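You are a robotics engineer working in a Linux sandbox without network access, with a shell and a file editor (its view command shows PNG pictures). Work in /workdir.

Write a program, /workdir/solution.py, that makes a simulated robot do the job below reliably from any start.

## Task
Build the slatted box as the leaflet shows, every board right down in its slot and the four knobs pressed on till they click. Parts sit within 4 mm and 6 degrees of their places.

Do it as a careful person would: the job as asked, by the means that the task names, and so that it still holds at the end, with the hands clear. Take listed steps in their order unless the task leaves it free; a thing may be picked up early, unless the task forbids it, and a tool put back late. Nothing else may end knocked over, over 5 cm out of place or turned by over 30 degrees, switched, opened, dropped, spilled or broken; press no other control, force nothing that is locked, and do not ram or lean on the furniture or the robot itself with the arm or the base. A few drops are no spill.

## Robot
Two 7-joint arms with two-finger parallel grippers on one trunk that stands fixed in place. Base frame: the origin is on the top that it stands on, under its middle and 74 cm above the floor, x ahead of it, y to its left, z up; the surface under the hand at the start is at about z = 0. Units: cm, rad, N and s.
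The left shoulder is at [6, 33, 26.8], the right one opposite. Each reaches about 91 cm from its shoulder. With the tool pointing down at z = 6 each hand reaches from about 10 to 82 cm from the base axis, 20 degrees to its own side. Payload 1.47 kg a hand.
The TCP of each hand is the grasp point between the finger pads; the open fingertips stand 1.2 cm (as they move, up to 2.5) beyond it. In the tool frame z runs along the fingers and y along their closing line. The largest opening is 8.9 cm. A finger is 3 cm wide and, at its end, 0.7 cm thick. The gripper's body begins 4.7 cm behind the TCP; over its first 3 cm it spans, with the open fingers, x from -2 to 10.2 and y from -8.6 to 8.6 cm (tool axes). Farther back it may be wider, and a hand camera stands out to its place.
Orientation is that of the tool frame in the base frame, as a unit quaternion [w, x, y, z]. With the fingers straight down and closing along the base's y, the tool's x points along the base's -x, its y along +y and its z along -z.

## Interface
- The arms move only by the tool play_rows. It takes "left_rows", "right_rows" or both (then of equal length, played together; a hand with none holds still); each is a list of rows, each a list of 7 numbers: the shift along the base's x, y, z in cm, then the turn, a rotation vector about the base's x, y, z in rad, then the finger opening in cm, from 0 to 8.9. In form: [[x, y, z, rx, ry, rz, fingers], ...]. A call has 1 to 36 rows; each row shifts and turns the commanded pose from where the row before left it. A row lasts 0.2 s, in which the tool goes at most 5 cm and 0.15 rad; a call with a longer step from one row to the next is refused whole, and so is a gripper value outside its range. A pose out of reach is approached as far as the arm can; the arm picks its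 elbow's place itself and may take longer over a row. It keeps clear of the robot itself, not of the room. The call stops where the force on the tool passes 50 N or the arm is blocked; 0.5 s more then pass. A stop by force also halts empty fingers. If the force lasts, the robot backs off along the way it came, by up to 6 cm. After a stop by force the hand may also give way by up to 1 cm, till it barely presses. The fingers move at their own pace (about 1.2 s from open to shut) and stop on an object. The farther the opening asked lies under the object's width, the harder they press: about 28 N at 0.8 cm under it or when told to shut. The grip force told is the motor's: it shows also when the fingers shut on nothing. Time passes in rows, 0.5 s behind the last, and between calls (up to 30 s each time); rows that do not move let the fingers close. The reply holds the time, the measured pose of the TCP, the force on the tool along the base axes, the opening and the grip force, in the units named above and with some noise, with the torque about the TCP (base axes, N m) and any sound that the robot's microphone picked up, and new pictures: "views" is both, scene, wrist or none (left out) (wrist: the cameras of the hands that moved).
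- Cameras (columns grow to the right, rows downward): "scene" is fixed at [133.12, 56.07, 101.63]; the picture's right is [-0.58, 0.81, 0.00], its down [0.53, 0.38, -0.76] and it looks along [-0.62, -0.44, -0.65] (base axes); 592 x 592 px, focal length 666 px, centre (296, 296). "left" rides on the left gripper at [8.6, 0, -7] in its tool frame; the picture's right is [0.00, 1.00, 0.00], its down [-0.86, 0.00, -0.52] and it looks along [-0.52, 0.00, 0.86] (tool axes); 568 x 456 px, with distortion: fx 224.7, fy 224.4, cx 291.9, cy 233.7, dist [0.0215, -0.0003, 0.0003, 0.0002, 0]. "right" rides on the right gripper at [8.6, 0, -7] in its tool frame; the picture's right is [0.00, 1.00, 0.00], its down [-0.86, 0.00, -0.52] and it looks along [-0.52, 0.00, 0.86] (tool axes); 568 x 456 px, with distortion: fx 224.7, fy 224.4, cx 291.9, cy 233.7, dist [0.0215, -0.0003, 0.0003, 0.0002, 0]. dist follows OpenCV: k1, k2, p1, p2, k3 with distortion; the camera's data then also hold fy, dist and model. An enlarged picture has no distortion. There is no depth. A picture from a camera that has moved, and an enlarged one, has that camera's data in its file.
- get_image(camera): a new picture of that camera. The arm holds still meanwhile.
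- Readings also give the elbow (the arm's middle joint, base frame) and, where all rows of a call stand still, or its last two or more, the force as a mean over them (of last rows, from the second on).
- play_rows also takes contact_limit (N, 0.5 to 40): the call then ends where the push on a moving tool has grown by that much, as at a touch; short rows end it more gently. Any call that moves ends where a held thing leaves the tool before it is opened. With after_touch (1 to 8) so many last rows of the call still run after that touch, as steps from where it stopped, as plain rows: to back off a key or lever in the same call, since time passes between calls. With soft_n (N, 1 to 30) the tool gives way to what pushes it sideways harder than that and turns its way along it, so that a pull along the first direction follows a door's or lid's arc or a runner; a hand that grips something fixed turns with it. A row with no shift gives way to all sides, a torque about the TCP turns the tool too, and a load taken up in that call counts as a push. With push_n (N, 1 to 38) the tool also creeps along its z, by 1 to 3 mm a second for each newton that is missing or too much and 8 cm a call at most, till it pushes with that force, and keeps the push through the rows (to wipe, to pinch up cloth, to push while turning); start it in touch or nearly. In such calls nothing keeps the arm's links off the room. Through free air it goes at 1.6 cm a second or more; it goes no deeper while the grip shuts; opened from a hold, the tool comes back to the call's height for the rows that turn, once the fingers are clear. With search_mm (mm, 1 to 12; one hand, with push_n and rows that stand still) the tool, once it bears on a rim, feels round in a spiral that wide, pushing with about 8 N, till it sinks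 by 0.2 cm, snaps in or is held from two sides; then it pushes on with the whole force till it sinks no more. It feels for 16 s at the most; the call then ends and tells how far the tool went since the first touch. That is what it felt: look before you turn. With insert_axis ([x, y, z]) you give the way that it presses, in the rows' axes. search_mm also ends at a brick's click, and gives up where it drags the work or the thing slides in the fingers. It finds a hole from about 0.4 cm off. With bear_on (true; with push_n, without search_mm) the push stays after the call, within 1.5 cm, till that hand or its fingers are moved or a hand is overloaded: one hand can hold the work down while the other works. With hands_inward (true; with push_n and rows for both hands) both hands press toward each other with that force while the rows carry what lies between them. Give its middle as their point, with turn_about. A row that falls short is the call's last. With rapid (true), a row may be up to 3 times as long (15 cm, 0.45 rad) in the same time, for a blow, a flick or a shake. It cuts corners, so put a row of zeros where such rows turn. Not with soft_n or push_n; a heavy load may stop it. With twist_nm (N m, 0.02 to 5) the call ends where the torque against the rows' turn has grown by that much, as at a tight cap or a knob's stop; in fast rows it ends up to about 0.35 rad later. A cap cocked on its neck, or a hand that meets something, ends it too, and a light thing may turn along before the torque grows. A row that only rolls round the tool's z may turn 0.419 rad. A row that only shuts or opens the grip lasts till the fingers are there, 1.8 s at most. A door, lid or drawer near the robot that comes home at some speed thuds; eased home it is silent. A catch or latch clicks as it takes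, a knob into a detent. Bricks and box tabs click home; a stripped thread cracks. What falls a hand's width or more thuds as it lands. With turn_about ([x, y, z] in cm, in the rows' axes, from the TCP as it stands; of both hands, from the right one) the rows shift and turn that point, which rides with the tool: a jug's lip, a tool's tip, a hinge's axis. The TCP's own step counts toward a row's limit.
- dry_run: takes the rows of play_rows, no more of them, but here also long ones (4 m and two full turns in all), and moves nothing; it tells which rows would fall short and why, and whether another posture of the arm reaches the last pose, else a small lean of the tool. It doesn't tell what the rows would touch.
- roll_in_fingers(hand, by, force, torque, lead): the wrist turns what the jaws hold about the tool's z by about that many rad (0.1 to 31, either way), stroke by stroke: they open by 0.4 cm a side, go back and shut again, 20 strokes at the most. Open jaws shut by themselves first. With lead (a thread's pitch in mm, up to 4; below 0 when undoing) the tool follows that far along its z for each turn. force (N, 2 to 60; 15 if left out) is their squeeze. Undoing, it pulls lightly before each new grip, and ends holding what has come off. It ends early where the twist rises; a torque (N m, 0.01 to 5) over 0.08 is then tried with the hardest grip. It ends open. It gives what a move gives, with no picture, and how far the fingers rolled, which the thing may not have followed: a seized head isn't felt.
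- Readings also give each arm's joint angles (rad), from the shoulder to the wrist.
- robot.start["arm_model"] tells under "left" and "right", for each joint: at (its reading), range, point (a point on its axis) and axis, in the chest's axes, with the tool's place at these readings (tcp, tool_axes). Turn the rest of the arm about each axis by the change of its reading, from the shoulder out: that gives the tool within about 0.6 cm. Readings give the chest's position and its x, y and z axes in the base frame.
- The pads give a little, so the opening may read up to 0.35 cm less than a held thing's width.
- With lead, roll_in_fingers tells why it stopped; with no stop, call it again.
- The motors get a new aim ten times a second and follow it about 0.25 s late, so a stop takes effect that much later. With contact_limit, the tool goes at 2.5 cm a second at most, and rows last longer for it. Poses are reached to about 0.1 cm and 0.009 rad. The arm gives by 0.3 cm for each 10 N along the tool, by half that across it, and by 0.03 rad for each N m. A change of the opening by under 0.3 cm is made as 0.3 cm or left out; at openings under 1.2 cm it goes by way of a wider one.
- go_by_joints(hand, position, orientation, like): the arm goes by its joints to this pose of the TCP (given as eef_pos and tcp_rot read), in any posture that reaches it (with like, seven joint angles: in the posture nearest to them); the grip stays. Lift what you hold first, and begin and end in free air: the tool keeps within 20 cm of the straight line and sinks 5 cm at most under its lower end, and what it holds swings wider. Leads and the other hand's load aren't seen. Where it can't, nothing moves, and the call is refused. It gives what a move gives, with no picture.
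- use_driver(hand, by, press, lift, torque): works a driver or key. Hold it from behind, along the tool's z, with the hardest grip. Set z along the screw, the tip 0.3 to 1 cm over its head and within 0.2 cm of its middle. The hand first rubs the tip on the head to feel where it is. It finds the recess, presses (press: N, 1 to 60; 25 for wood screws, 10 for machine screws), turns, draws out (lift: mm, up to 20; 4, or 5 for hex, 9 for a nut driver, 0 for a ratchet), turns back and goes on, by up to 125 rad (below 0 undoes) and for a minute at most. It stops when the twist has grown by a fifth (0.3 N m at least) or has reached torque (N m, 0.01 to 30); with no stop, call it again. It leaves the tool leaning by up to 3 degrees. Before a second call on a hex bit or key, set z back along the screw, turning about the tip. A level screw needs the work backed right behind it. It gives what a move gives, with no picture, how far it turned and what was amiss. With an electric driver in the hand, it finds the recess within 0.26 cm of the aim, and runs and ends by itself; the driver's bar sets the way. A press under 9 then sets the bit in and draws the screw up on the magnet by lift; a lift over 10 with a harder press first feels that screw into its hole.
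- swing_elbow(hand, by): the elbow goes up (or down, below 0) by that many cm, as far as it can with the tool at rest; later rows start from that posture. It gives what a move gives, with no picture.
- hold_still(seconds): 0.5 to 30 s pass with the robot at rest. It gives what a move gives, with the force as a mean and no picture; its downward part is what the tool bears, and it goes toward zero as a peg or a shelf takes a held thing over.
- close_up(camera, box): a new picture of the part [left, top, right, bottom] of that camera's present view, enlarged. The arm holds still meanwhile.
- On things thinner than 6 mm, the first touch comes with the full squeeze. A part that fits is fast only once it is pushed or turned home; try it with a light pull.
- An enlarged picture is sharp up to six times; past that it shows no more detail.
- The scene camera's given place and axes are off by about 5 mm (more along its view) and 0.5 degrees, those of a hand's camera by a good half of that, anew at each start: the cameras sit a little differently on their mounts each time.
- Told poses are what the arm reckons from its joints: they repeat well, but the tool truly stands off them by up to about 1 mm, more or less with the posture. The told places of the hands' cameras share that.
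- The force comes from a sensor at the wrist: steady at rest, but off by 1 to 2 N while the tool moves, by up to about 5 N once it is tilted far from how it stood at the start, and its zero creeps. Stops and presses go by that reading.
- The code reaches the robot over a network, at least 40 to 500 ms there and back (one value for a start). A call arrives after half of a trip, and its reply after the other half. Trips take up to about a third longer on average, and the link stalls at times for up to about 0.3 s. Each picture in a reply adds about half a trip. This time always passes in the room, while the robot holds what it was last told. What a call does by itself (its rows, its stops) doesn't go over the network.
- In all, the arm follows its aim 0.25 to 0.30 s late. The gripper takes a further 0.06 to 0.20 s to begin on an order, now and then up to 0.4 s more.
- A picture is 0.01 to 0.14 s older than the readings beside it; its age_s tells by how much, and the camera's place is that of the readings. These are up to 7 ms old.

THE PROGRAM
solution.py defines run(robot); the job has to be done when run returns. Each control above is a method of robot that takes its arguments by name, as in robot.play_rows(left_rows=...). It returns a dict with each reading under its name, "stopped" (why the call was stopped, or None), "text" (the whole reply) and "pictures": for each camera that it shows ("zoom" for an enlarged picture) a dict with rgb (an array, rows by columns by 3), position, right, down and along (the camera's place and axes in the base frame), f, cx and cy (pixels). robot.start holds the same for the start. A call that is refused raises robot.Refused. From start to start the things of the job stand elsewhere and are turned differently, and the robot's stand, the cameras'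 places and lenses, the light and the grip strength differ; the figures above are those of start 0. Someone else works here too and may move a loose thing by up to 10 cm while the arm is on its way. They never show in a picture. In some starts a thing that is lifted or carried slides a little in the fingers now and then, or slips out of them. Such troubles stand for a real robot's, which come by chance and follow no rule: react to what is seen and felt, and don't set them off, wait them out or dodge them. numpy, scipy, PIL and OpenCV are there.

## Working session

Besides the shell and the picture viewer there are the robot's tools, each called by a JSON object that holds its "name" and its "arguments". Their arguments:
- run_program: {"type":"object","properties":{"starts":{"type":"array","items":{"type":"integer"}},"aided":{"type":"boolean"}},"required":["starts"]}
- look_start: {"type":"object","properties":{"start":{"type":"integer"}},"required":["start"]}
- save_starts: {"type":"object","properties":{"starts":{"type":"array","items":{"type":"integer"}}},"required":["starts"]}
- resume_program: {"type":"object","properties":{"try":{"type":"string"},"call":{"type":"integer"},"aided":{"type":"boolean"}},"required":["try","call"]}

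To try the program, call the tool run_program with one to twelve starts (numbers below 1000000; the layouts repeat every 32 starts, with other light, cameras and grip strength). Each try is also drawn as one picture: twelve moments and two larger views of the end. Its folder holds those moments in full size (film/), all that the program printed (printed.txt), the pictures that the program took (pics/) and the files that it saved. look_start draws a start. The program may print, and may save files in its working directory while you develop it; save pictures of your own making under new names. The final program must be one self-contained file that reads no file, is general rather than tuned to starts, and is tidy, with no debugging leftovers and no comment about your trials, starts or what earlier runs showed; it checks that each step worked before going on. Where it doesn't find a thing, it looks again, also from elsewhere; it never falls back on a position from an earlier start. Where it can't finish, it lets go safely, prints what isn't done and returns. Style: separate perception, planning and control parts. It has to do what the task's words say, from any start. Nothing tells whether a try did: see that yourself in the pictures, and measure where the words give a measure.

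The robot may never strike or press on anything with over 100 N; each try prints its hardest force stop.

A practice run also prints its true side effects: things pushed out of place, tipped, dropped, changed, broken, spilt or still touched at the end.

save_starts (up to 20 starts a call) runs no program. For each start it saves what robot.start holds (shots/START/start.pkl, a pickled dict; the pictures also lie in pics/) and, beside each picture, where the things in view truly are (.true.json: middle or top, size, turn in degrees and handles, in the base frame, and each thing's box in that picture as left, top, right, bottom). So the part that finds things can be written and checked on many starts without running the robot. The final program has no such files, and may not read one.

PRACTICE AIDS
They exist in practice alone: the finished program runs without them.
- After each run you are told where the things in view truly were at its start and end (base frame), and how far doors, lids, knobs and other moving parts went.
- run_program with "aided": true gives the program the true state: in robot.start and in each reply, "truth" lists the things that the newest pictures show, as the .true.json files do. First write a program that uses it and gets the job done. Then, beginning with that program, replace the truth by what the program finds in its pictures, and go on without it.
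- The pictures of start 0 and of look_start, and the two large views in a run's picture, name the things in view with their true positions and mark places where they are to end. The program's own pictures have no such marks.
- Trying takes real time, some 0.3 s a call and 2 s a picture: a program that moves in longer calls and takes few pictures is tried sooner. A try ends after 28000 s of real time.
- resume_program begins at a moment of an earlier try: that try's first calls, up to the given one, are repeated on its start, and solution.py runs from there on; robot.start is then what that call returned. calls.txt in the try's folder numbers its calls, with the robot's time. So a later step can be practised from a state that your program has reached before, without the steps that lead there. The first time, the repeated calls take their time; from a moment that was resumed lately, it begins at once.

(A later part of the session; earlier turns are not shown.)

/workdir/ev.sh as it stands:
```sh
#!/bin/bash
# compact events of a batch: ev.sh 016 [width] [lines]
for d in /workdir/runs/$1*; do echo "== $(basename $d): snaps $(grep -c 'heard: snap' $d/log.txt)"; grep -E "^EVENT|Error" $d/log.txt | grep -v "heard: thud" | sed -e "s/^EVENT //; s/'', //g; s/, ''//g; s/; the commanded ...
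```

```bash
cd /workdir && ./ev.sh 029 170 400 | head -150
```

```text
== 029_start176: snaps 4
DROP cream slat [52.0,-12.0,24.0];#254 misfit [cream slat] -> inf;#254 misfit [cream slat] -> inf;#254 ff cream slat -> True [53.8,-16.6,0.4] lean 88  E [0.01,0.03,0.15];#261 ff cream slat -> True [53.8,-16.5,0.4] lean 90  E [0.02,-0.04,0.15];rescue None 0s;righting None;dragging cream slat (right,[53.7,-16.6,3.6],30,[-4.2,1.5,0.0]);#272 ff cream slat -> True [49.7,-15.0,0.5] lean 86  E [-0.04,0.12,0.03];#280 ff cream slat -> True [49.6,-15.2,0.4] lean 90  E [-0.09,-0.02,0.17];rescue None 0s;righting None;dragging cream slat (right,[50.0,-15.2,3.4],10,[-7.0,2.6,0.0]);#292 ff cream slat -> True [42.5,-12.5,0.4] lean 89  E [0.05,-0.01,0.03];#301 ff cream slat -> True [42.6,-12.6,0.4] lean 90  E [0.01,0.04,0.07];rescue left cream slat rims True tilt -0 roll -0 grasp [-3.0,2.2,2.3] -> ([3.2,0.0,4.7],0) [45.0,-5.0,7.0] cost 7.9 3s;DROP knob [48.0,-19.0,18.0];#375 ff knob -> True [46.2,-11.3,1.5] lean 106  E [-0.34,0.2,0.21];#382 ff knob -> True [45.9,-11.1,1.2] lean 0  E [0.03,-0.1,-0.05];#491 misfit [divider] -> 0.31;regain [-0.272,-0.464,-0.192,2.206,-0.086,1.395,-0.429];regained [0.4,-0.131,0.031,1.573,0.005,1.698,-0.003];
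== 029_start177: snaps 4
DROP green slat [61.0,-13.0,25.0];#189 misfit [green slat] -> inf;#189 ff green slat -> True [62.6,-24.3,0.6] lean 88  E [-0.09,0.16,0.04];#196 ff green slat -> True [62.6,-24.3,0.4] lean 90  E [0.08,-0.0,-0.02];rescue right green slat rims True tilt -0 roll -0 grasp [-3.0,2.2,2.3] -> ([5.2,0.0,5.2],30) [51.0,-5.0,2.0] cost 14.7 1s;DROP knob [45.0,10.0,18.0];#402 ff knob -> True [45.8,8.2,1.2] lean 0  E [-0.1,0.02,-0.05];#409 ff knob -> True [45.8,8.3,1.2] lean 0  E [-0.15,0.07,-0.05];regain [0.414,0.398,0.066,1.485,0.244,1.213,-1.436];regained [0.449,-0.127,-0.012,1.567,0.0,1.703,0.003];
== 029_start178: snaps 4
#113 lower post short 1.03;#115 lower post short 1.14;#117 lower post short 1.05;DROP divider [62.0,13.0,25.0];#137 misfit [divider] -> inf;#137 ff divider -> True [62.3,10.8,6.8] lean 28  E [-0.0,-0.03,0.16];#144 ff divider -> True [62.3,10.7,6.7] lean 28  E [0.02,0.0,0.14];rescue right divider rims False tilt 11 roll 28 grasp [0.0,0.0,8.2] -> None [56.0,-12.0,1.0] cost 1.5 2s;#156 seize [divider] -> False;#167 misfit [divider] -> inf;#167 ff divider -> True [62.1,12.4,6.3] lean 32  E [-0.06,-0.18,0.21];#174 ff divider -> True [62.2,12.4,6.3] lean 31  E [0.09,0.19,0.19];rescue None 1s;righting None;dragging divider (left,[62.2,12.4,9.5],0,[-7.0,-2.6,0.0]);#185 ff divider -> True [60.4,10.9,6.7] lean 34  E [-0.01,-0.17,-0.01];#192 ff divider -> True [60.4,10.9,6.7] lean 33  E [0.02,0.18,0.02];rescue right divider rims False tilt 36 roll 30 grasp [-4.0,0.0,10.7] -> None [62.0,14.0,1.0] cost 16.0 2s;#205 track [board holder] -> False;#214 search [board holder] -> None;#404 seize [knob] -> False;#413 ff knob -> True [39.5,-36.9,1.5] lean 95  E [-0.29,0.02,0.26];#422 ff knob -> True [39.6,-37.2,1.2] lean 0  E [-0.01,0.01,-0.05];DROP knob [38.0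,-37.0,18.0];#469 ff knob -> True [44.9,-36.5,1.5] lean 106  E [-0.28,0.16,-0.0];#478 ff knob -> True [45.1,-36.6,1.1] lean 0  E [-0.02,-0.07,-0.05];#516 lower knob short 0.51;#519 lower knob short 0.48;#520 lower knob short 0.43;#520 insert [knob] -> False;#522 misfit [knob] -> 0.5;#522 shows_seated [knob] -> False;#523 put [knob] -> False;#545 ff knob -> True [30.6,-25.8,1.2] lean 0  E [-0.03,0.05,-0.05];#556 ff knob -> True [30.6,-25.8,1.2] lean 0  E [-0.04,0.03,-0.05];regain [0.12,0.225,0.246,1.738,0.223,1.131,-1.438];regained [0.4,-0.131,0.031,1.571,0.005,1.698,-0.005];
== 029_start179: snaps 0
#84 lower post short 1.11;#106 lower post short 1.00;#108 lower post short 1.09;#111 lower post short 1.15;#113 lower post short 1.22;#140 lower post short 1.06;DROP green slat [65.0,-31.0,24.0];#266 misfit [green slat] -> inf;#266 misfit [green slat] -> inf;#266 ff green slat -> True [65.0,-31.2,4.0] lean 66  E [0.22,-0.07,-0.02];#273 ff green slat -> True [64.9,-31.2,4.0] lean 66  E [-0.2,0.06,-0.02];rescue None 0s;righting None;dragging green slat (right,[65.3,-31.2,7.0],10,[-1.1,-1.0,0.0]);#284 ff green slat -> True [64.9,-32.6,2.7] lean 89  E [-0.07,0.08,0.14];#291 ff green slat -> True [64.9,-32.6,2.6] lean 90  E [-0.07,0.21,0.07];rescue right green slat rims True tilt 0 roll 0 grasp [-6.0,-2.2,2.3] -> ([4.2,0.0,5.6],30) [57.0,-17.0,2.0] cost 39.6 1s;#301 seize [green slat] -> False;#307 misfit [green slat] -> inf;#307 misfit [green slat] -> inf;#307 ff green slat -> True [65.4,-32.8,2.6] lean 88  E [0.05,0.15,-0.1];#314 ff green slat -> True [65.5,-32.8,2.7] lean 90  E [-0.05,-0.11,-0.15];rescue None 0s;righting None;dragging green slat (right,[65.5,-32.8,5.6],0,[-0.3,-1.5,0.0]);#325 ff green slat -> True [65.2,-34.1,2.6] lean 88  E [-0.11,-0.24,-0.01];#332 ff green slat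 -> True [65.3,-34.0,2.6] lean 90  E [-0.17,-0.15,-0.1];rescue None 0s;righting None;dragging green slat (right,[65.3,-34.0,5.5],0,[-0.3,1.5,0.0]);#343 ff green slat -> True [65.2,-33.2,2.5] lean 89  E [-0.1,-0.25,-0.01];#350 ff green slat -> True [65.3,-33.3,2.6] lean 90  E [-0.05,-0.21,-0.06];rescue None 0s;righting None;dragging green slat (right,[65.3,-33.3,5.5],0,[-0.3,1.5,0.0]);#361 ff green slat -> True [65.3,-32.3,2.6] lean 88  E [-0.12,0.2,0.08];#368 ff green slat -> True [65.3,-32.3,2.6] lean 89  E [-0.06,-0.19,-0.11];rescue None 0s;righting None;dragging green slat (right,[65.3,-32.3,5.5],0,[-0.3,-1.5,0.0]);#379 ff green slat -> True [65.2,-33.4,2.5] lean 90  E [-0.02,-0.3,0.02];#386 ff green slat -> True [65.3,-33.4,2.6] lean 90  E [0.03,-0.17,0.07];rescue None 0s;righting None;dragging green slat (right,[65.3,-33.4,5.5],0,[-0.3,1.5,0.0]);#397 ff green slat -> True [65.3,-32.6,2.6] lean 89  E [0.09,-0.17,0.05];#404 ff green slat -> True [65.3,-32.6,2.5] lean 89  E [-0.07,-0.26,-0.07];rescue None 0s;righting None;dragging green slat (right,[65.3,-32.6,5.4],0,[-0.3,-1.5,0.0]);#415 ff green slat -> True [65.2,-33.5,2.7] lean 84  E [-0.16,0.13,-0.04];#422 ff green slat -> True [65.2,-33.6,2.6] lean 88  E [-0.13,0.21,0.02];rescue None 0s;righting None;dragging green slat (right,[65.2,-33.6,5.5],0,[-0.3,1.5,0.0]);#433 ff green slat -> True [65.2,-32.7,2.5] lean 89  E [0.12,0.32,-0.03];#440 ff green slat -> True [65.3,-32.7,2.6] lean 90  E [0.08,0.23,-0.07];rescue None 0s;righting None;dragging green slat (right,[65.3,-32.7,5.4],0,[-0.3,-1.5,0.0]);#451 ff green slat -> True [65.2,-33.7,2.6] lean 89  E [-0.1,0.16,0.09];#459 ff green slat -> True [65.2,-33.7,2.6] lean 90  E [-0.12,0.18,0.14];rescue None 0s;righting None;dragging green slat (right,[65.2,-33.7,5.5],0,[-0.3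,1.5,0.0]);#470 ff green slat -> True [65.2,-32.8,2.5] lean 88  E [0.05,-0.31,0.0];#477 ff green slat -> True [65.3,-32.7,2.6] lean 90  E [0.06,-0.22,0.07];rescue None 0s;righting None;dragging green slat (right,[65.3,-32.7,5.5],0,[-0.3,-1.5,0.0]);#488 ff green slat -> True [65.2,-33.8,2.8] lean 89  E [0.16,-0.05,0.12];#495 ff green slat -> True [65.2,-33.9,2.6] lean 90  E [0.11,-0.17,0.14];rescue None 0s;righting None;dragging green slat (right,[65.2,-33.9,5.5],0,[-0.3,1.5,0.0]);#506 ff green slat -> True [65.3,-32.9,2.5] lean 89  E [0.11,0.27,-0.06];#513 ff green slat -> True [65.3,-32.9,2.6] lean 90  E [0.1,0.24,-0.06];rescue None 0s;righting None;dragging green slat (right,[65.3,-32.9,5.4],0,[-0.3,-1.5,0.0]);#524 ff green slat -> True [65.2,-34.1,2.7] lean 85  E [0.15,-0.11,0.07];#531 ff green slat -> True [65.2,-34.1,2.6] lean 90  E [0.12,-0.2,0.11];rescue None 0s;righting None;dragging green slat (right,[65.2,-34.1,5.5],0,[-0.3,1.5,0.0]);#542 ff green slat -> True [65.3,-33.2,2.8] lean 90  E [0.12,0.05,-0.07];#549 ff green slat -> True [65.3,-33.2,2.6] lean 89  E [0.06,-0.18,0.06];rescue None 0s;righting None;dragging green slat (right,[65.3,-33.2,5.5],0,[-0.3,-1.5,0.0]);#560 ff green slat -> True [65.2,-34.2,2.7] lean 88  E [0.09,-0.1,0.06];#567 ff green slat -> True [65.2,-34.2,2.6] lean 90  E [0.07,-0.19,0.12];regain [-0.152,0.379,0.096,1.517,0.237,1.197,-1.435];regained [0.408,-0.131,0.026,1.573,0.0,1.698,-0.003];
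== 029_start180: snaps 4
#84 lower post short 1.10;#105 lower post short 1.03;#107 lower post short 1.01;#110 lower post short 1.04;#112 lower post short 1.13;#114 lower post short 1.02;#116 lower post short 1.14;#119 lower post short 1.14;#121 lower post short 1.10;#171 misfit [end board] -> 0.3;#179 press_down [end board] -> 0.11;DROP cream slat [61.0,-20.0,24.0];#275 misfit [cream slat] -> inf;#275 misfit [cream slat] -> inf;#275 misfit [cream slat] -> inf;#275 ff cream slat -> True [60.1,-16.4,0.5] lean 88  E [0.06,-0.07,0.0];#282 ff cream slat -> True [60.1,-16.3,0.4] lean 88  E [-0.05,0.03,-0.07];rescue right cream slat rims True tilt 0 roll 2 grasp [-6.0,-2.2,2.3] -> ([3.2,0.0,5.0],10) [56.0,-7.0,6.0] cost 10.9 1s;DROP knob [41.0,-35.0,6.0];#385 ff knob -> True [41.1,-34.8,1.2] lean 0  E [-0.0,-0.05,-0.05];#394 ff knob -> True [41.1,-34.8,1.2] lean 0  E [0.02,-0.03,-0.05];regain [0.283,0.464,0.286,1.408,0.134,1.225,-1.363];regained [0.414,-0.127,0.019,1.567,0.003,1.703,-0.002];
== 029_start181: snaps 4
DROP post [51.0,25.0,24.0];#59 misfit [post] -> inf;#59 misfit [post] -> inf;#59 ff post -> True [48.6,32.0,1.5] lean 93  E [-0.23,-0.08,-0.17];#66 ff post -> True [48.6,32.0,1.5] lean 92  E [-0.05,0.15,-0.08];rescue left post rims True tilt 2 roll 0 grasp [0.0,1.3,2.9] -> ([0.0,0.0,9.4],0) [40.0,-2.0,1.0] cost 8.2 1s;#143 lower post short 1.05;#320 lower knob short 0.67;DROP knob [34.0,-8.0,18.0];#373 ff knob -> True [48.2,-11.9,1.2] lean 0  E [-0.08,0.1,-0.05];#380 ff knob -> True [48.2,-11.9,1.2] lean 0  E [-0.1,0.09,-0.05];#392 lower knob short 0.68;#394 lower knob short 0.74;regain [-0.192,-0.475,-0.255,2.213,-0.117,1.393,-0.398];regained [0.415,-0.129,0.017,1.569,0.0,1.702,-0.002];
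== 029_start194: snaps 4
DROP post [59.0,24.0,25.0];#67 misfit [post] -> inf;#67 misfit [post] -> inf;#67 ff post -> True [61.1,14.1,2.2] lean 80  E [0.12,0.07,0.05];#75 ff post -> True [61.1,14.1,2.2] lean 79  E [0.07,0.08,0.02];rescue left post rims True tilt -11 roll -5 grasp [-1.3,0.0,4.4] -> ([0.0,0.0,9.4],0) [45.0,5.0,1.0] cost 8.2 1s;#111 lower post short 1.03;#377 search_knobs [] -> None;DROP knob [28.0,-27.0,18.0];#481 ff knob -> True [25.7,-29.5,1.2] lean 0  E [-0.1,-0.04,-0.05];#493 ff knob -> True [25.7,-29.5,1.2] lean 0  E [-0.07,-0.03,-0.05];#525 misfit [end board] -> 0.31;#525 misfit [divider] -> 0.51;regain [-0.229,-0.476,-0.23,2.217,-0.101,1.388,-0.415];regained [0.394,-0.127,0.035,1.567,0.003,1.705,-0.005];
== 029_start200: snaps 4
#79 lower post short 0.99;#81 lower post short 1.12;#83 lower post short 1.00;#85 lower post short 1.22;DROP divider [46.0,6.0,11.0];#158 find_seated [divider,divider] -> True;#243 t=570 [69.18,-46.59,6.08] the right upper arm leant on something,up to 5 N;#244 t=572 [69.18,-46.59,6.11] the right upper arm leant on something,up to 5 N;#245 t=575 [69.18,-46.63,24.36] the right upper arm leant on something,up to 5 N;DROP knob [50.0,-40.0,18.0];#333 ff knob -> True [46.7,-37.7,1.5] lean 111  E [-0.15,0.06,-0.04];#340 ff knob -> True [46.7,-37.7,1.5] lean 111  E [-0.13,0.07,-0.08];righting right lean 111 grasp tilt -20 world tilt -20 -> [36.0,-7.0,2.0] lean 112 cost 41.1;#350 t=834 [45.84,-36.77,18.01] (right hand): the held thing left the tool;#359 ff knob -> True [50.7,-37.8,1.2] lean 176  E [0.06,0.04,0.02];#366 ff knob -> True [50.7,-37.9,1.2] lean 178  E [0.04,-0.0,0.03];righting right lean 178 grasp tilt 38 world tilt -20 -> [59.0,6.0,2.0] lean 120 cost 44.0;#400 ff knob -> True [60.4,5.6,1.5] lean 113  E [-0.13,0.0,-0.1];#407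 ff knob -> True [60.4,5.6,1.5] lean 112  E [-0.13,-0.02,-0.1];righting left lean 112 grasp tilt 0 world tilt 0 -> [35.0,24.0,2.0] lean 112 cost 40.1;#432 ff knob -> True [36.7,23.9,1.5] lean 112  E [-0.09,-0.08,-0.15];#441 ff knob -> True [36.7,23.9,1.5] lean 112  E [-0.09,-0.08,-0.15];righting left lean 112 grasp tilt 38 world tilt -38 -> [59.0,6.0,1.0] lean 36 cost 13.8;#458 t=1091 [59.17,5.33,24.61] left OOR 6: joint 7 at its end (1 is at the shoulder); short by 0.2 cm and 0.105 rad);regain [2.965,-1.393,-1.134,1.222,1.559,-1.524,-3.067];#459 t=1092 [59.15,5.46,25.07] left OOR 1: joint 7 at its end (1 is at the shoulder); short by 0.4 cm and 0.0 rad);regained [-0.003,-0.131,0.003,1.573,0.0,1.696,0.003];#467 ff knob -> True [59.3,6.7,1.5] lean 91  E [-0.26,0.02,0.21];#474 ff knob -> True [59.1,6.5,1.2] lean 0  E [-0.11,-0.05,-0.05];regain [0.122,0.086,0.126,1.908,0.278,1.11,-1.484];regained [0.393,-0.129,0.038,1.569,0.003,1.702,-0.007];
== 029_start202: snaps 4
#100 lower post short 1.11;DROP cream slat [60.0,-7.0,25.0];#242 misfit [cream slat] -> inf;#242 misfit [cream slat] -> inf;#242 ff cream slat -> True [58.2,-6.6,11.2] lean 84  E [0.06,-0.05,0.06];#255 ff cream slat -> True [58.1,-6.5,11.2] lean 84  E [-0.1,-0.04,0.06];rescue left cream slat rims True tilt 6 roll -6 grasp [-3.0,2.2,2.3] -> ([3.2,0.0,4.7],0) [53.0,-33.0,1.0] cost 8.2 2s;#287 lower cream slat short 1.54;DROP knob [49.0,-28.0,18.0];#397 ff knob -> True [34.9,-7.1,1.4] lean 112  E [-0.08,0.01,-0.19];#405 ff knob -> True [34.9,-7.1,1.4] lean 114  E [-0.09,-0.05,-0.14];righting right lean 114 grasp tilt 38 world tilt -38 -> [44.0,23.0,1.0] lean 38 cost 21.2;#433 ff knob -> True [43.8,22.9,1.1] lean 0  E [-0.01,-0.05,-0.05];#442 ff knob -> True [43.8,22.9,1.2] lean 0  E [-0.0,-0.06,-0.05];#482 lower knob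 short 0.55;#499 misfit [divider] -> 0.38;regain [-0.197,-0.476,-0.248,2.215,-0.117,1.389,-0.398];regained [0.424,-0.124,0.019,1.564,-0.005,1.705,0.003];
== 029_start204: snaps 4
DROP green slat [57.0,-18.0,20.0];#193 find_seated [green slat,green slat] -> True;DROP knob [50.0,-35.0,18.0];#285 ff knob -> True [50.1,-34.7,1.2] lean 0  E [0.01,-0.13,-0.05];#292 ff knob -> True [50.1,-34.7,1.2] lean 0  E [0.03,-0.12,-0.05];#399 misfit [cream slat] -> 0.35;regain [-0.417,-0.457,-0.075,2.215,-0.037,1.386,-0.482];regained [0.398,-0.129,0.03,1.569,0.007,1.703,-0.009];
== 029_start205: snaps 4
#93 lower post short 1.06;DROP divider [58.0,12.0,24.0];#135 misfit [divider] -> inf;#135 ff divider -> True [57.7,12.3,7.1] lean 11  E [-0.01,0.07,0.07];#142 ff divider -> True [57.7,12.3,7.1] lean 11  E [-0.01,0.08,0.08];rescue left divider rims False tilt 0 roll 11 grasp [4.0,0.0,8.2] -> None [59.0,15.0,1.0] cost 2.5 4s;#148 seize [divider] -> False;#154 misfit [divider] -> inf;#154 misfit [divider] -> inf;#154 ff divider -> True [57.7,12.2,7.0] lean 13  E [0.01,0.07,0.1];#161 ff divider -> True [57.7,12.2,7.0] lean 13  E [0.01,0.05,0.13];rescue left divider rims False tilt 10 roll 13 grasp [2.0,0.0,8.2] -> None [59.0,15.0,1.0] cost 1.6 5s;#167 seize [divider] -> False;#173 misfit [divider] -> inf;#173 misfit [divider] -> inf;#173 ff divider -> True [57.7,12.1,6.9] lean 18  E [0.06,-0.04,0.16];#180 ff divider -> True [57.7,12.1,6.9] lean 17  E [-0.06,0.07,0.17];rescue right divider rims False tilt -0 roll 17 grasp [0.0,0.0,8.2] -> None [51.0,-6.0,1.0] cost 0.7 5s;#193 seize [divider] -> False;#203 misfit [divider] -> inf;#203 ff divider -> True [58.3,13.8,6.7] lean 28  E [0.03,0.02,0.14];#210 ff divider -> False [58.3,13.8,6.7] lean 28  E [0.03,0.02,0.14];#215 misfit [divider] -> inf;#215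 ff divider -> True [58.3,13.6,6.7] lean 28  E [-0.05,0.12,0.17];#222 ff divider -> False [58.3,13.6,6.7] lean 28  E [-0.05,0.12,0.17];#228 misfit [divider] -> inf;#228 ff divider -> False [58.3,13.6,6.7] lean 28  E [-0.05,0.12,0.17];#233 misfit [divider] -> inf;#233 ff divider -> True [58.3,13.7,6.7] lean 27  E [0.0,0.01,0.11];#240 ff divider -> False [58.3,13.7,6.7] lean 27  E [0.0,0.01,0.11];#245 misfit [divider] -> inf;#245 ff divider -> True [58.9,15.7,9.0] lean 99  E [1.96,-2.33,-0.5];#253 ff divider -> True [58.3,13.7,6.7] lean 28  E [0.01,-0.04,0.1];rescue None 2s;righting None;dragging divider (left,[58.3,13.7,9.9],0,[-8.5,3.1,0.0]);#264 ff divider -> True [56.0,14.1,6.9] lean 22  E [-0.0,-0.04,0.18];#271 ff divider -> True [56.0,14.1,6.9] lean 22  E [-0.02,-0.03,0.21];rescue right divider rims False tilt 30 roll -22 grasp [4.0,0.0,10.8] -> None [51.0,-6.0,1.0] cost 26.1 2s;DROP knob [35.0,5.0,18.0];#444 ff knob -> True [41.0,11.6,1.1] lean 0  E [0.01,-0.04,-0.05];#452 ff knob -> True [41.0,11.6,1.2] lean 0  E [0.02,0.02,-0.05];#465 lower knob short 0.64;regain [0.393,0.147,0.101,1.831,0.267,1.122,-1.471];regained [0.351,-0.133,0.073,1.573,0.014,1.7,-0.01];
== 029_start206: snaps 4
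#23 track [leaflet] -> False;#173 lower green slat short 1.68;#174 lower green slat short 1.67;#174 insert [green slat] -> False;#176 misfit [green slat] -> inf;#176 shows_seated [green slat] -> False;#179 put [green slat] -> False;DROP green slat [55.0,3.0,24.0];#206 misfit [green slat] -> inf;#206 ff green slat -> True [58.3,0.6,1.4] lean 77  E [0.03,-0.2,-0.14];#213 ff green slat -> True [58.3,0.7,1.5] lean 78  E [-0.04,-0.07,-0.02];rescue None 0s;righting None;dragging green slat (left,[58.3,0.7,4.4],0,[-6.9,-5.8,0.0]);#225 ff green slat -> True [53.7,-5.1,0.5] lean 85  E [0.02,0.13,0.09];#237 ff green slat -> True [53.6,-5.1,0.5] lean 89  E [0.06,-0.12,0.04];rescue left green slat rims True tilt -1 roll -1 grasp [-6.0,2.2,2.3] -> ([3.2,0.0,4.7],0) [60.0,-14.0,1.0] cost 8.0 2s;DROP knob [50.0,-18.0,18.0];#375 ff knob -> True [43.2,-14.5,1.2] lean 0  E [-0.02,0.1,-0.05];#384 ff knob -> True [43.1,-14.6,1.2] lean 0  E [-0.12,-0.03,-0.05];#396 seize [knob] -> False;#407 ff knob -> True [35.5,-6.8,1.5] lean 99  E [-0.32,0.13,0.21];#416 ff knob -> True [35.5,-7.1,1.1] lean 0  E [-0.09,0.0,-0.05];#482 lower knob short 0.73;#530 misfit [cream slat] -> 0.56;regain [-0.054,-0.492,-0.358,2.21,-0.173,1.401,-0.346];regained [0.401,-0.133,0.028,1.573,0.003,1.698,-0.003];
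```

```bash
cd /workdir && ls; cat ev.sh seg.sh; ls -d */ | head -50; wc -l src/*
```

```text
aim.py
build.py
cases
colours.pkl
core.py
drop.py
drop2.py
drop3.py
dv.py
e1.py
e2.py
e3.py
e4.py
e5.py
e6.py
e7.py
e8.py
e9.py
edit.py
ev.sh
exp1.py
exp2.py
geo.py
hook.py
j.py
leaflets.pkl
lib0.py
lib1.py
log.txt
mont.py
o1.txt
o2.txt
pics
pv.py
pz.py
q1.py
reach.py
replay.py
replay.txt
runs
seg.sh
shots
slips.py
sol_v21.py
sol_v24.py
solution.py
src
src_v16
src_v17
src_v18
src_v19
src_v20
src_v21
src_v22
src_v23
src_v24
src_v25
start0
stats.py
sw.py
t1.py
t10.py
t11.py
t12.py
t13.py
t14.py
t15.py
t16.py
t17.py
t18.py
t19.py
t2.py
t20.py
t21.py
t22.py
t23.py
t24.py
t25.py
t26.py
t27.py
t28.py
t29.py
t3.py
t30.py
t31.py
t32.py
t33.py
t34.py
t35.py
t36.py
t37.py
t38.py
t39.py
t39_0.pkl
t39_1.pkl
t4.py
t40.py
t41.py
t42.py
t43.py
t44.py
t45.py
t46.py
t47.py
t48.py
t49.py
t5.py
t6.py
t7.py
t8.py
t9.py
tab.py
th.py
tp0.txt
tp1.txt
tp_old.txt
tplan.py
#!/bin/bash
# compact events of a batch: ev.sh 016 [width] [lines]
for d in /workdir/runs/$1*; do echo "== $(basename $d): snaps $(grep -c 'heard: snap' $d/log.txt)"; grep -E "^EVENT|Error" $d/log.txt | grep -v "heard: thud" | sed -e "s/^EVENT //; s/'', //g; s/, ''//g; s/; the commanded pose.*//; s/stopped in row [0-9]* //; s/'//g; s/ERR(own axes)/E/; s/, /,/g; s/find_fallen/ff/; s/ yaw .*//; s/ hand out of reach.*row/ OOR/" | cut -c1-${2:-110} | head -${3:-14} | tr '\n' ';'; echo; done
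#!/bin/bash
# seg.sh RUN a b [width]
awk -v a="^ #$2 " -v b="^ #$3 " '$0~a{p=1} $0~b{p=0} p' /workdir/runs/$1/log.txt | grep -v -E "close_up|^EVENT.*t=" | sed -e 's/stopped in row//; s/(right hand)//; s/(left hand)//; s/ el\[[^]]*\]//; s/ T\[[^]]*\]//; s/, /,/g; s/(own axes)//; s/ t=[0-9.]*//; s/contact_limit/cl/; s/moved/mv/' | cut -c1-${4:-190}
cases/
pics/
runs/
shots/
src/
src_v16/
src_v17/
src_v18/
src_v19/
src_v20/
src_v21/
src_v22/
src_v23/
src_v24/
src_v25/
start0/
   171 src/a_geometry.py
   219 src/b_kit.py
   581 src/c_perception.py
   496 src/d_planning.py
   198 src/e_control.py
   453 src/f_job.py
  2118 total
```

```bash
cd /workdir && ls runs/029_start179 | head -20; ls runs/029_start179/film; ls runs/029_start179/pics | wc -l; cat pv.py; cat src/f_job.py
```

```text
calls.pkl
calls.txt
film
film.png
hunt266.pkl
hunt273.pkl
hunt284.pkl
hunt291.pkl
hunt307.pkl
hunt314.pkl
hunt325.pkl
hunt332.pkl
hunt343.pkl
hunt350.pkl
hunt361.pkl
hunt368.pkl
hunt379.pkl
hunt386.pkl
hunt397.pkl
hunt404.pkl
00_0s.png
01_50s.png
02_114s.png
03_188s.png
04_269s.png
05_379s.png
06_529s.png
07_748s.png
08_993s.png
09_1237s.png
10_1445s.png
11_1613s.png
368
import pickle,sys,cv2,numpy as np
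st,C=pickle.load(open(f'runs/{sys.argv[1]}/calls.pkl','rb'))
ims=[]
for k in sys.argv[2:]:
    im=cv2.imdecode(list(C[int(k)-1][2]['pictures'].values())[0]['rgb'],1)[:,:,::-1]; im=cv2.resize(im,(568,456)); cv2.putText(im,k,(5,25),0,.8,(0,0,255),2); ims.append(im)
n=min(3,len(ims))
while len(ims)%n: ims.append(ims[0]*0)
cv2.imwrite('pics/pv.png',np.vstack([np.hstack(ims[i:i+n]) for i in range(0,len(ims),n)]))


# ======================================================================================================
# The job
# ======================================================================================================

CLICK_FORCES = (12, 20, 26, 32, 38)
SEATING_FORCES = (8, 14)
# Where a part is tried, off the aim, while it catches on the rim of its seat.
NUDGES = ((0, 0), (-0.1, -0.1), (0.1, 0.1), (0.1, -0.1), (-0.1, 0.1), (0.25, 0), (-0.25, 0), (0, 0.25), (0, -0.25))
TOLERANCE = 0.3               # by which a part may be off its place and still count as seated


class Stuck(Exception):
    """The job can't go on."""


class Builder:
    def __init__(self, robot):
        self.arms = {side: Arm(robot, side) for side in SIDES}
        self.scene_eye = Eye(robot, "scene")
        self.scene = Scene()
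        self.floor = None
        self.seats = []           # the places in the box
        self.slots = []           # the places in the holders

    # ---- moving

    def travel(self, arm, goal, alone=True):
        """Takes a hand to a pose at carrying height or above; with `alone` the other makes room first."""
        for other in self.arms.values():
            if alone and other is not arm:
                self.travel(other, RESTS[other.side], alone=False)
        if np.abs(arm.tool - goal)[:3].max() < 0.2:
            return
        for attempt in range(3):
            if attempt or arm.is_flipped():
                arm.regain_posture()
            if arm.follow(route(arm.side, arm.aim, goal, round(arm.opening, 1), self.scene.things, arm.load)):
                return
        raise Stuck(f"the {arm.side} arm can't get to {goal[:3, 3].round()}")

    # ---- looking round

    def look_from_afar(self, things=()):
        bodies = [body for arm in self.arms.values() for body in arm.body()]
        return self.scene_eye.look(self.scene_eye.start_pose, things, bodies)

    def look_twice(self, arm, part, support):
        """Views of a part from the hand and from afar, both set right by the support; None if that has moved."""
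        things = [part, support] if support else [part]
        near = arm.look(things)
        if support and not self.scene.track([near], support):
            return None
        far = self.look_from_afar(things)
        known = [thing for thing in self.scene.group(support) if thing is not part] if support else []
        return [near, far] if not known or self.scene.align(far, known) else [near]

    def look_round(self, spot, radius):
        """Views of what is round a spot, from two sides and from afar."""
        arm, views = self.arms["left" if spot[1] > 0 else "right"], []
        area = [Thing("area", frame((*spot[:2], 0)), [turned([(radius, 0), (radius, 10)], "plain", sides=8)])]
        for turn in (-75, 75):
            self.travel(arm, viewpoint(arm.side, (*spot[:2], 3), turn, 25))
            views.append(arm.look(area))
        return [*views, self.look_from_afar(area)]

    def overviews(self):
        """Pairs of pictures of the table, from one lookout after the other."""
        for lookout in LOOKOUTS:
            views = []
            for side, arm in self.arms.items():
                self.travel(arm, lookout[side], alone=False)
                views.append(arm.look())
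            yield views

    def survey(self):
        """Finds the floor board, the holders with their parts, the leaflet and the knobs."""
        scene, missing = self.scene, ["floor", *HOLDERS, "leaflet"]
        for views in self.overviews():
            for kind in missing:
                scene.discover(views, kind)
            missing = [kind for kind in missing if not scene.of_kind(kind)]
            if not missing:
                scene.discover_knobs(views)
                return views
        raise Stuck("not found: " + ", ".join(missing))

    def calibrate(self, arm):
        """Learns how a hand's camera sits on its mount, from views of the floor board from three sides."""
        for _ in range(3):
            views = []
            for turn in (-85, 0, 85):
                self.travel(arm, viewpoint(arm.side, self.floor.position, turn, 21))
                views.append(arm.look([self.floor]))
            if self.scene.calibrate(views, self.floor):
                return
            self.search(self.floor)
        raise Stuck("the floor board can't be made out clearly")

    def calibrate_scene_camera(self):
        view = self.look_from_afar()
        if self.scene.align(view, [thing for thing in self.scene.things if thing.kind != "leaflet"], reach=3.0):
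            self.scene_eye.camera = view.camera

    def search(self, thing):
        """Looks all over the table for a thing, and its group, that isn't where it was."""
        if thing.kind == "knob" and not thing.support:
            return self.search_knobs()
        if not any(self.scene.relocate(views, thing) for views in self.overviews()):
            raise Stuck(f"lost sight of the {(thing.support or thing).kind}")

    def search_knobs(self):
        scene = self.scene
        scene.things = scene.apart_from([knob for knob in scene.of_kind("knob") if knob.seat and not knob.support])
        for views in self.overviews():
            scene.discover_knobs(views)
            if len(scene.of_kind("knob")) >= len(CORNERS):
                break

    def recover(self, part, seats):
        """Finds a part that has gone astray: in one of these seats, or wherever it has got to."""
        scene, lost, part.seat = self.scene, part.pose, None
        seats = [seat for seat in seats if seat.support
                 and (seat.support is not self.floor or np.linalg.norm((seat.pose - lost)[:2, 3]) < 4)]
        self.empty_hands()
        rounds = ([*views, self.look_from_afar()] for views in self.overviews())
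        for views in itertools.chain([self.look_round(part.middle, 22)], rounds):
            if any(scene.find_seated(views, part, seat, lost) for seat in seats):
                return
            if scene.find_fallen(views, part, 0.4):
                radius = np.linalg.norm(part.corners() - part.middle, axis=1).max() + 3
                if scene.find_fallen(self.look_round(part.middle, radius), part, 0.65):
                    return
        raise Stuck(f"the {part.kind} that has fallen can't be found")

    # ---- taking and putting

    def sight(self, arm, transfer):
        """Looks at a part from where it is to be taken; False if the plan has to be made anew."""
        part, scene = transfer.part, self.scene
        planned = part.pose = part.pose @ frame(yaw=transfer.pick_turn)
        arm.asked_opening = transfer.grasp.opening
        self.travel(arm, hover_over(part.kind, part.pose @ transfer.grasp.pose))
        view = arm.look(scene.group(part))
        if not part.seat:
            if not scene.refit([view, self.look_from_afar([part])], part):
                raise Astray
            return is_near(part.pose, planned, 1.0, 5)
        if not scene.track([view], part):
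            self.search(part)
            return False
        if part.support:
            fit([view], [part], scene.things, IN_SLOT, reach=0.7)
        else:
            part.pose = frame((*part.position[:2], 0), yaw_of(planned))
            part.seat = table_seat(part.pose)
        scene.read_grooves(view)
        if part.solids is PLAIN_POST:
            self.travel(arm, viewpoint(arm.side, part.position, 0, 22))
            scene.read_grooves(arm.look([part]))
            return False
        return is_near(part.pose, planned, 1.5, 8)

    def seize(self, arm, part, grasp, way_back):
        """Comes up to a part from that far back and grips it; if the fingers don't get it, goes back there."""
        goal = part.pose @ grasp.pose
        near = shifted(goal, 5.5 * unit(way_back))
        arm.glide(shifted(goal, way_back), near)
        arm.settle(near, tolerance=0.15)
        touched = arm.feel_along((goal - near)[:3, 3], 6)
        if not touched or is_near(arm.tool, goal, 0.5, 3):
            if not touched:
                arm.settle(goal)
            if touched or grasp.by_rims and arm.feel_along((0, 0, -0.9), 3, stride=0.15):
                arm.rise(0.35)
            arm.grip(0)
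            if arm.holds(grasp):
                arm.load, part.seat = (part, grasp), None
                return True
            arm.grip(grasp.opening)
        arm.glide(shifted(goal, way_back))
        return False

    def take(self, arm, part, grasp):
        """Comes down on a part, grips it and lifts it."""
        goal = part.pose @ grasp.pose
        way_up = (hover_over(part.kind, goal) - goal)[:3, 3]
        if not self.seize(arm, part, grasp, way_up):
            part.setbacks.append((arm.side, grasp.tilt))
            raise Astray
        arm.glide(shifted(arm.aim, way_up), stride=1.5)

    def hand_over(self, giver, grasp):
        """Passes the part in one hand to the other, which takes it with this grasp."""
        (part, first_grasp), taker = giver.load, self.arms[other_side(giver.side)]
        taker.asked_opening = grasp.opening
        for _ in range(3):
            held = giver.load[1]
            cost, meeting = best_meeting(giver.side, held, grasp)
            if cost == np.inf or not hands_apart(held, grasp):
                break
            self.travel(giver, meeting @ held.pose)
            self.travel(taker, part.pose @ grasp.pose @ frame((0, 0, -10)), alone=False)
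            giver.grip(0)
            views = [taker.look([part], giver.body()), giver.look([part], taker.body()), self.look_from_afar([part])]
            self.scene.follow_in_hand(views, part, giver.tool)
            if not self.scene.refit(views, part):
                break
            giver.load = (part, replace(held, pose=inverse(part.pose) @ giver.tool))
            if is_near(giver.load[1].pose, held.pose, 2, 15) and self.seize(taker, part, grasp, -9 * taker.aim[:3, 2]):
                giver.release()
                giver.glide(giver.aim @ frame((0, 0, -8)))
                return taker
        part.setbacks.append((giver.side, first_grasp.tilt))
        raise Astray

    def take_aim(self, arm, seat, turn):
        """Looks at the part in the hand and at its seat: the tool's pose with the part seated.

        None if the seat isn't where it was.
        """
        part, grasp = arm.load
        views = self.look_twice(arm, part, seat.support)
        if views is None:
            return None
        self.scene.follow_in_hand(views, part, arm.tool)
        arm.load = (part, replace(grasp, pose=inverse(part.pose) @ arm.tool))
        return seat.pose @ frame(yaw=turn) @ arm.load[1].pose

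    def lower(self, arm, seat, goal, limit):
        """Lowers the tool, slowly near the rim and the bottom, till the push grows by the limit: the height left."""
        heights = [arm.aim[2, 3] - goal[2, 3]]
        while heights[-1] > -1.4:
            heights.append(heights[-1] - (0.5 if 1.0 < heights[-1] < seat.depth - 0.8 else 0.2))
        arm.play([shifted(arm.aim, (0, 0, height - heights[0])) for height in heights[1:]], contact_limit=limit)
        return arm.tool[2, 3] - goal[2, 3]

    def insert(self, arm, seat, goal):
        """Lowers the part in the hand into its seat; True if it is felt to be in, and can't but slide home."""
        corners = apply(goal @ inverse(arm.tool), arm.load[0].corners())
        foot = apply(inverse(goal), corners[corners[:, 2] < corners[:, 2].min() + 0.5])
        for nudge in NUDGES:
            above = shifted(goal, seat.pose[:3, :3] @ (*nudge, seat.depth + 0.7))
            arm.glide(above, stride=1.5)
            arm.settle(above, foot)
            short = self.lower(arm, seat, goal, 7)
            if not seat.support:
                return True
            if not -0.4 < short - seat.depth < 0.4:
                break
        if short > 0.4:
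            short = self.lower(arm, seat, goal, 11)
        return -0.4 < short < max(0.4, min(seat.depth - 3, 1.5))

    def shows_seated(self, arm, seat, turn):
        """Whether the part in the hand is seen in its seat, having slid in the fingers on the way."""
        part = arm.load[0]
        part.pose = seat.pose @ frame(yaw=turn)
        views = self.look_twice(arm, part, seat.support)
        return bool(views) and self.scene.misfit(views, part) < TOLERANCE

    def put(self, arm, seat, grasp):
        """Brings the part in the hand to a seat and lets it go there; False if it doesn't get in."""
        part, others = arm.load[0], self.scene.apart_from([arm.load[0]])
        for _ in range(1 if part.kind == "knob" else 2):
            cost, turn = best_turn(arm.side, part.kind, grasp, seat.pose, seat.turns, others)
            if cost == np.inf:
                return False
            self.travel(arm, hover_over(part.kind, seat.pose @ frame(yaw=turn) @ grasp.pose))
            goal = self.take_aim(arm, seat, turn)
            if goal is None:
                self.search(seat.support)
                continue
            if (not is_near(arm.load[1].pose, grasp.pose, 0.6, 4)
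                    and best_turn(arm.side, part.kind, arm.load[1], seat.pose, [turn], others)[0] == np.inf):
                if seat.support is self.floor:
                    break
                goal = seat.pose @ frame(yaw=turn) @ grasp.pose      # the slot levels a part that has swung
                arm.glide(at_height(goal, arm.aim[2, 3]))
            elif seat.support and arm.aim[2, 3] > goal[2, 3] + seat.depth + 4:
                arm.glide(shifted(goal, (0, 0, seat.depth + 2.5)))
                goal = self.take_aim(arm, seat, turn)
            if goal is not None and (self.insert(arm, seat, goal) or self.shows_seated(arm, seat, turn)):
                arm.release()
                part.pose, part.seat = seat.pose @ frame(yaw=turn), seat
                arm.rise_to(max(carry_height(part.kind), arm.aim[2, 3] + 4))
                return True
            arm.rise_to(carry_height(part.kind))
        seat.setbacks.append((arm.side, grasp.tilt))
        return False

    def empty_hands(self):
        """Lays what is still in a hand on a bare spot, and lifts both hands clear."""
        for arm in self.arms.values():
            while arm.load:
                with suppress(Astray):
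                    arm.rise_to(CARRY_HEIGHT)
                    self.travel(arm, over_bare_spot(arm.side, self.scene.apart_from([arm.load[0]])))
                    arm.feel_along((0, 0, -CARRY_HEIGHT), 4)
                    arm.release()
            arm.rise_to(CARRY_HEIGHT)

    def press_down(self, arm, part, grasp, forces):
        """Presses with the shut fingertips on a part's top where it was held: by how much that is then too high."""
        back, top = arm.aim, apply(part.pose, (grasp.pose[0, 3], 0, part.height))
        tip = (-np.clip(tilt_of(back) / 12, -1.3, 1.3), 0, fingertip_reach(0))
        on_top = shifted(back, top - apply(back, tip))
        above = at_height(on_top, max(back[2, 3], on_top[2, 3] + 1.5))
        arm.grip(0)
        arm.glide(above)
        arm.settle(above)
        touched = arm.feel_along((0, 0, (on_top - above)[2, 3] - 1.3), 5, stride=0.25)
        lowest = apply(arm.press(forces) if touched else arm.tool, tip)
        arm.asked_opening = grasp.opening
        arm.glide(above)
        return lowest[2] - top[2] if touched else np.inf

    def confirm(self, arm, part, grasp):
        """Makes sure that a part that has been let go in the box is right down in its place; False if it isn't."""
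        self.travel(arm, hover_over(part.kind, part.pose @ grasp.pose))
        if part.kind == "knob":
            clicks = arm.clicks
            for _ in range(2):
                height = self.press_down(arm, part, grasp, CLICK_FORCES)
                if arm.clicks > clicks:
                    return True
            return height < TOLERANCE
        views = self.look_twice(arm, part, part.support)
        return (views and self.scene.misfit(views, part) < TOLERANCE
                or self.press_down(arm, part, grasp, SEATING_FORCES) < TOLERANCE)

    def carry_out(self, transfer):
        arm, part, grasp, seats = self.arms[transfer.side], transfer.part, transfer.grasp, [transfer.seat]
        try:
            if not self.sight(arm, transfer):
                return
            seats += [part.seat] if part.seat else []
            seats += stopovers(self.scene.things, part.kind, self.vacant(self.slots, part.kind))
            self.take(arm, part, grasp)
            if transfer.second_grasp:
                arm, grasp = self.hand_over(arm, transfer.second_grasp), transfer.second_grasp
            if not any(self.put(arm, seat, grasp) for seat in seats):
                raise Astray
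            if not part.support:      # laid on the table, it may have rolled over
                self.recover(part, [])
        except Astray:
            self.recover(part, seats)
        if part.seat in self.seats and not self.confirm(arm, part, grasp):
            self.recover(part, [])

    def drag_clear(self, part):
        """Drags a fallen part that can't be gripped where it lies into the open; False if there is no way."""
        way = dragging(self.scene.things, part)
        if way:
            side, tool, shift = way
            arm = self.arms[side]
            arm.asked_opening = 0
            self.travel(arm, hover_over(part.kind, tool))
            arm.glide(shifted(tool, (0, 0, 1.5)))
            if arm.feel_along((0, 0, -2.5), 3, stride=0.25):
                arm.drag(shift)
            self.recover(part, [])
        return bool(way)

    # ---- the steps

    def vacant(self, seats, kind):
        """Those of the seats for this kind of part in which nothing stands."""
        return [seat for seat in seats if seat.kind == kind and not occupants(seat, self.scene.of_kind(kind))]

    def unfilled(self, kind):
        """The seats in the box that haven't got their part of this kind for good."""
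        return [seat for seat in self.seats
                if seat.kind == kind and all(thing.seat is not seat for thing in self.scene.things)]

    def advance(self, kind):
        """Makes one move toward filling the seats of a kind, with a fallen part first; False if there is none."""
        things, free_seats = self.scene.things, self.vacant(self.slots + self.seats, kind)
        parts = [part for part in self.scene.of_kind(kind) if part.seat and part.seat not in self.seats]
        fallen = [part for part in self.scene.of_kind(kind) if not part.seat]
        for part in fallen:
            transfer = rescue(things, part, stopovers(things, kind, free_seats)) or laying_down(things, part)
            if transfer:
                self.carry_out(transfer)
            if transfer or self.drag_clear(part):
                return True
        transfer = next_transfer(things, parts, self.unfilled(kind), free_seats)
        if transfer:
            self.carry_out(transfer)
            for part in fallen:       # it may have leaned on what was taken
                self.recover(part, [])
        return bool(transfer)

    def do_step(self, kind):
        for _ in range(6 * len(self.unfilled(kind)) + 6):
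            if kind == "knob" and len(self.scene.of_kind(kind)) < len(CORNERS):
                self.search_knobs()
            if not self.advance(kind):
                raise Stuck(f"there is no way to bring the next {kind} to its place")
            if not self.unfilled(kind):
                return
        raise Stuck(f"too many attempts at the next {kind}")

    def prepare(self):
        """Finds the kit and learns how the three cameras sit."""
        for arm in self.arms.values():
            arm.untwist()
        views = self.survey()
        self.floor = self.scene.of_kind("floor")[0]
        self.slots = [thing.seat for thing in self.scene.things if thing.support]
        self.seats = [Seat(kind, place, self.floor, depth, SYMMETRY[kind])
                      for kind, depth, places in STEPS for place in places]
        for arm in reversed(self.arms.values()):
            self.calibrate(arm)
        for thing in self.scene.things:
            if thing is not self.floor and not thing.support:
                self.scene.track(views, thing)
        self.calibrate_scene_camera()

    def inspect(self):
        """The parts at the top of the finished box that don't show in their places."""
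        views = self.look_round(self.floor.position, 16)[:2]
        self.scene.track(views, self.floor)
        return [part for part in self.scene.group(self.floor)[1:]
                if part.kind not in ("post", "green slat") and self.scene.misfit(views, part, 0.4) > 0.7]

    def build(self):
        self.prepare()
        for kind, _, _ in STEPS:
            self.do_step(kind)
        for part in self.inspect():
            print(f"Not sure that the {part.kind} at {part.position[:2].round()} is right in its place.")

    def withdraw(self):
        """Leaves the hands empty and high, and the right shoulder's housing turned away from the leaflet's stand."""
        self.empty_hands()
        self.travel(self.arms["left"], RESTS["left"], alone=False)
        self.arms["right"].regain_posture(facing=25)


def run(robot):
    builder = Builder(robot)
    try:
        builder.build()
    except (Stuck, robot.Refused) as reason:
        print(f"Can't go on: {reason}.")
        for kind, _, places in STEPS:
            left = len(builder.unfilled(kind)) if builder.seats else len(places)
            if left:
                print(f"Not done: {kind}, {left} of {len(places)}.")
    with suppress(Stuck, robot.Refused):
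        builder.withdraw()
```

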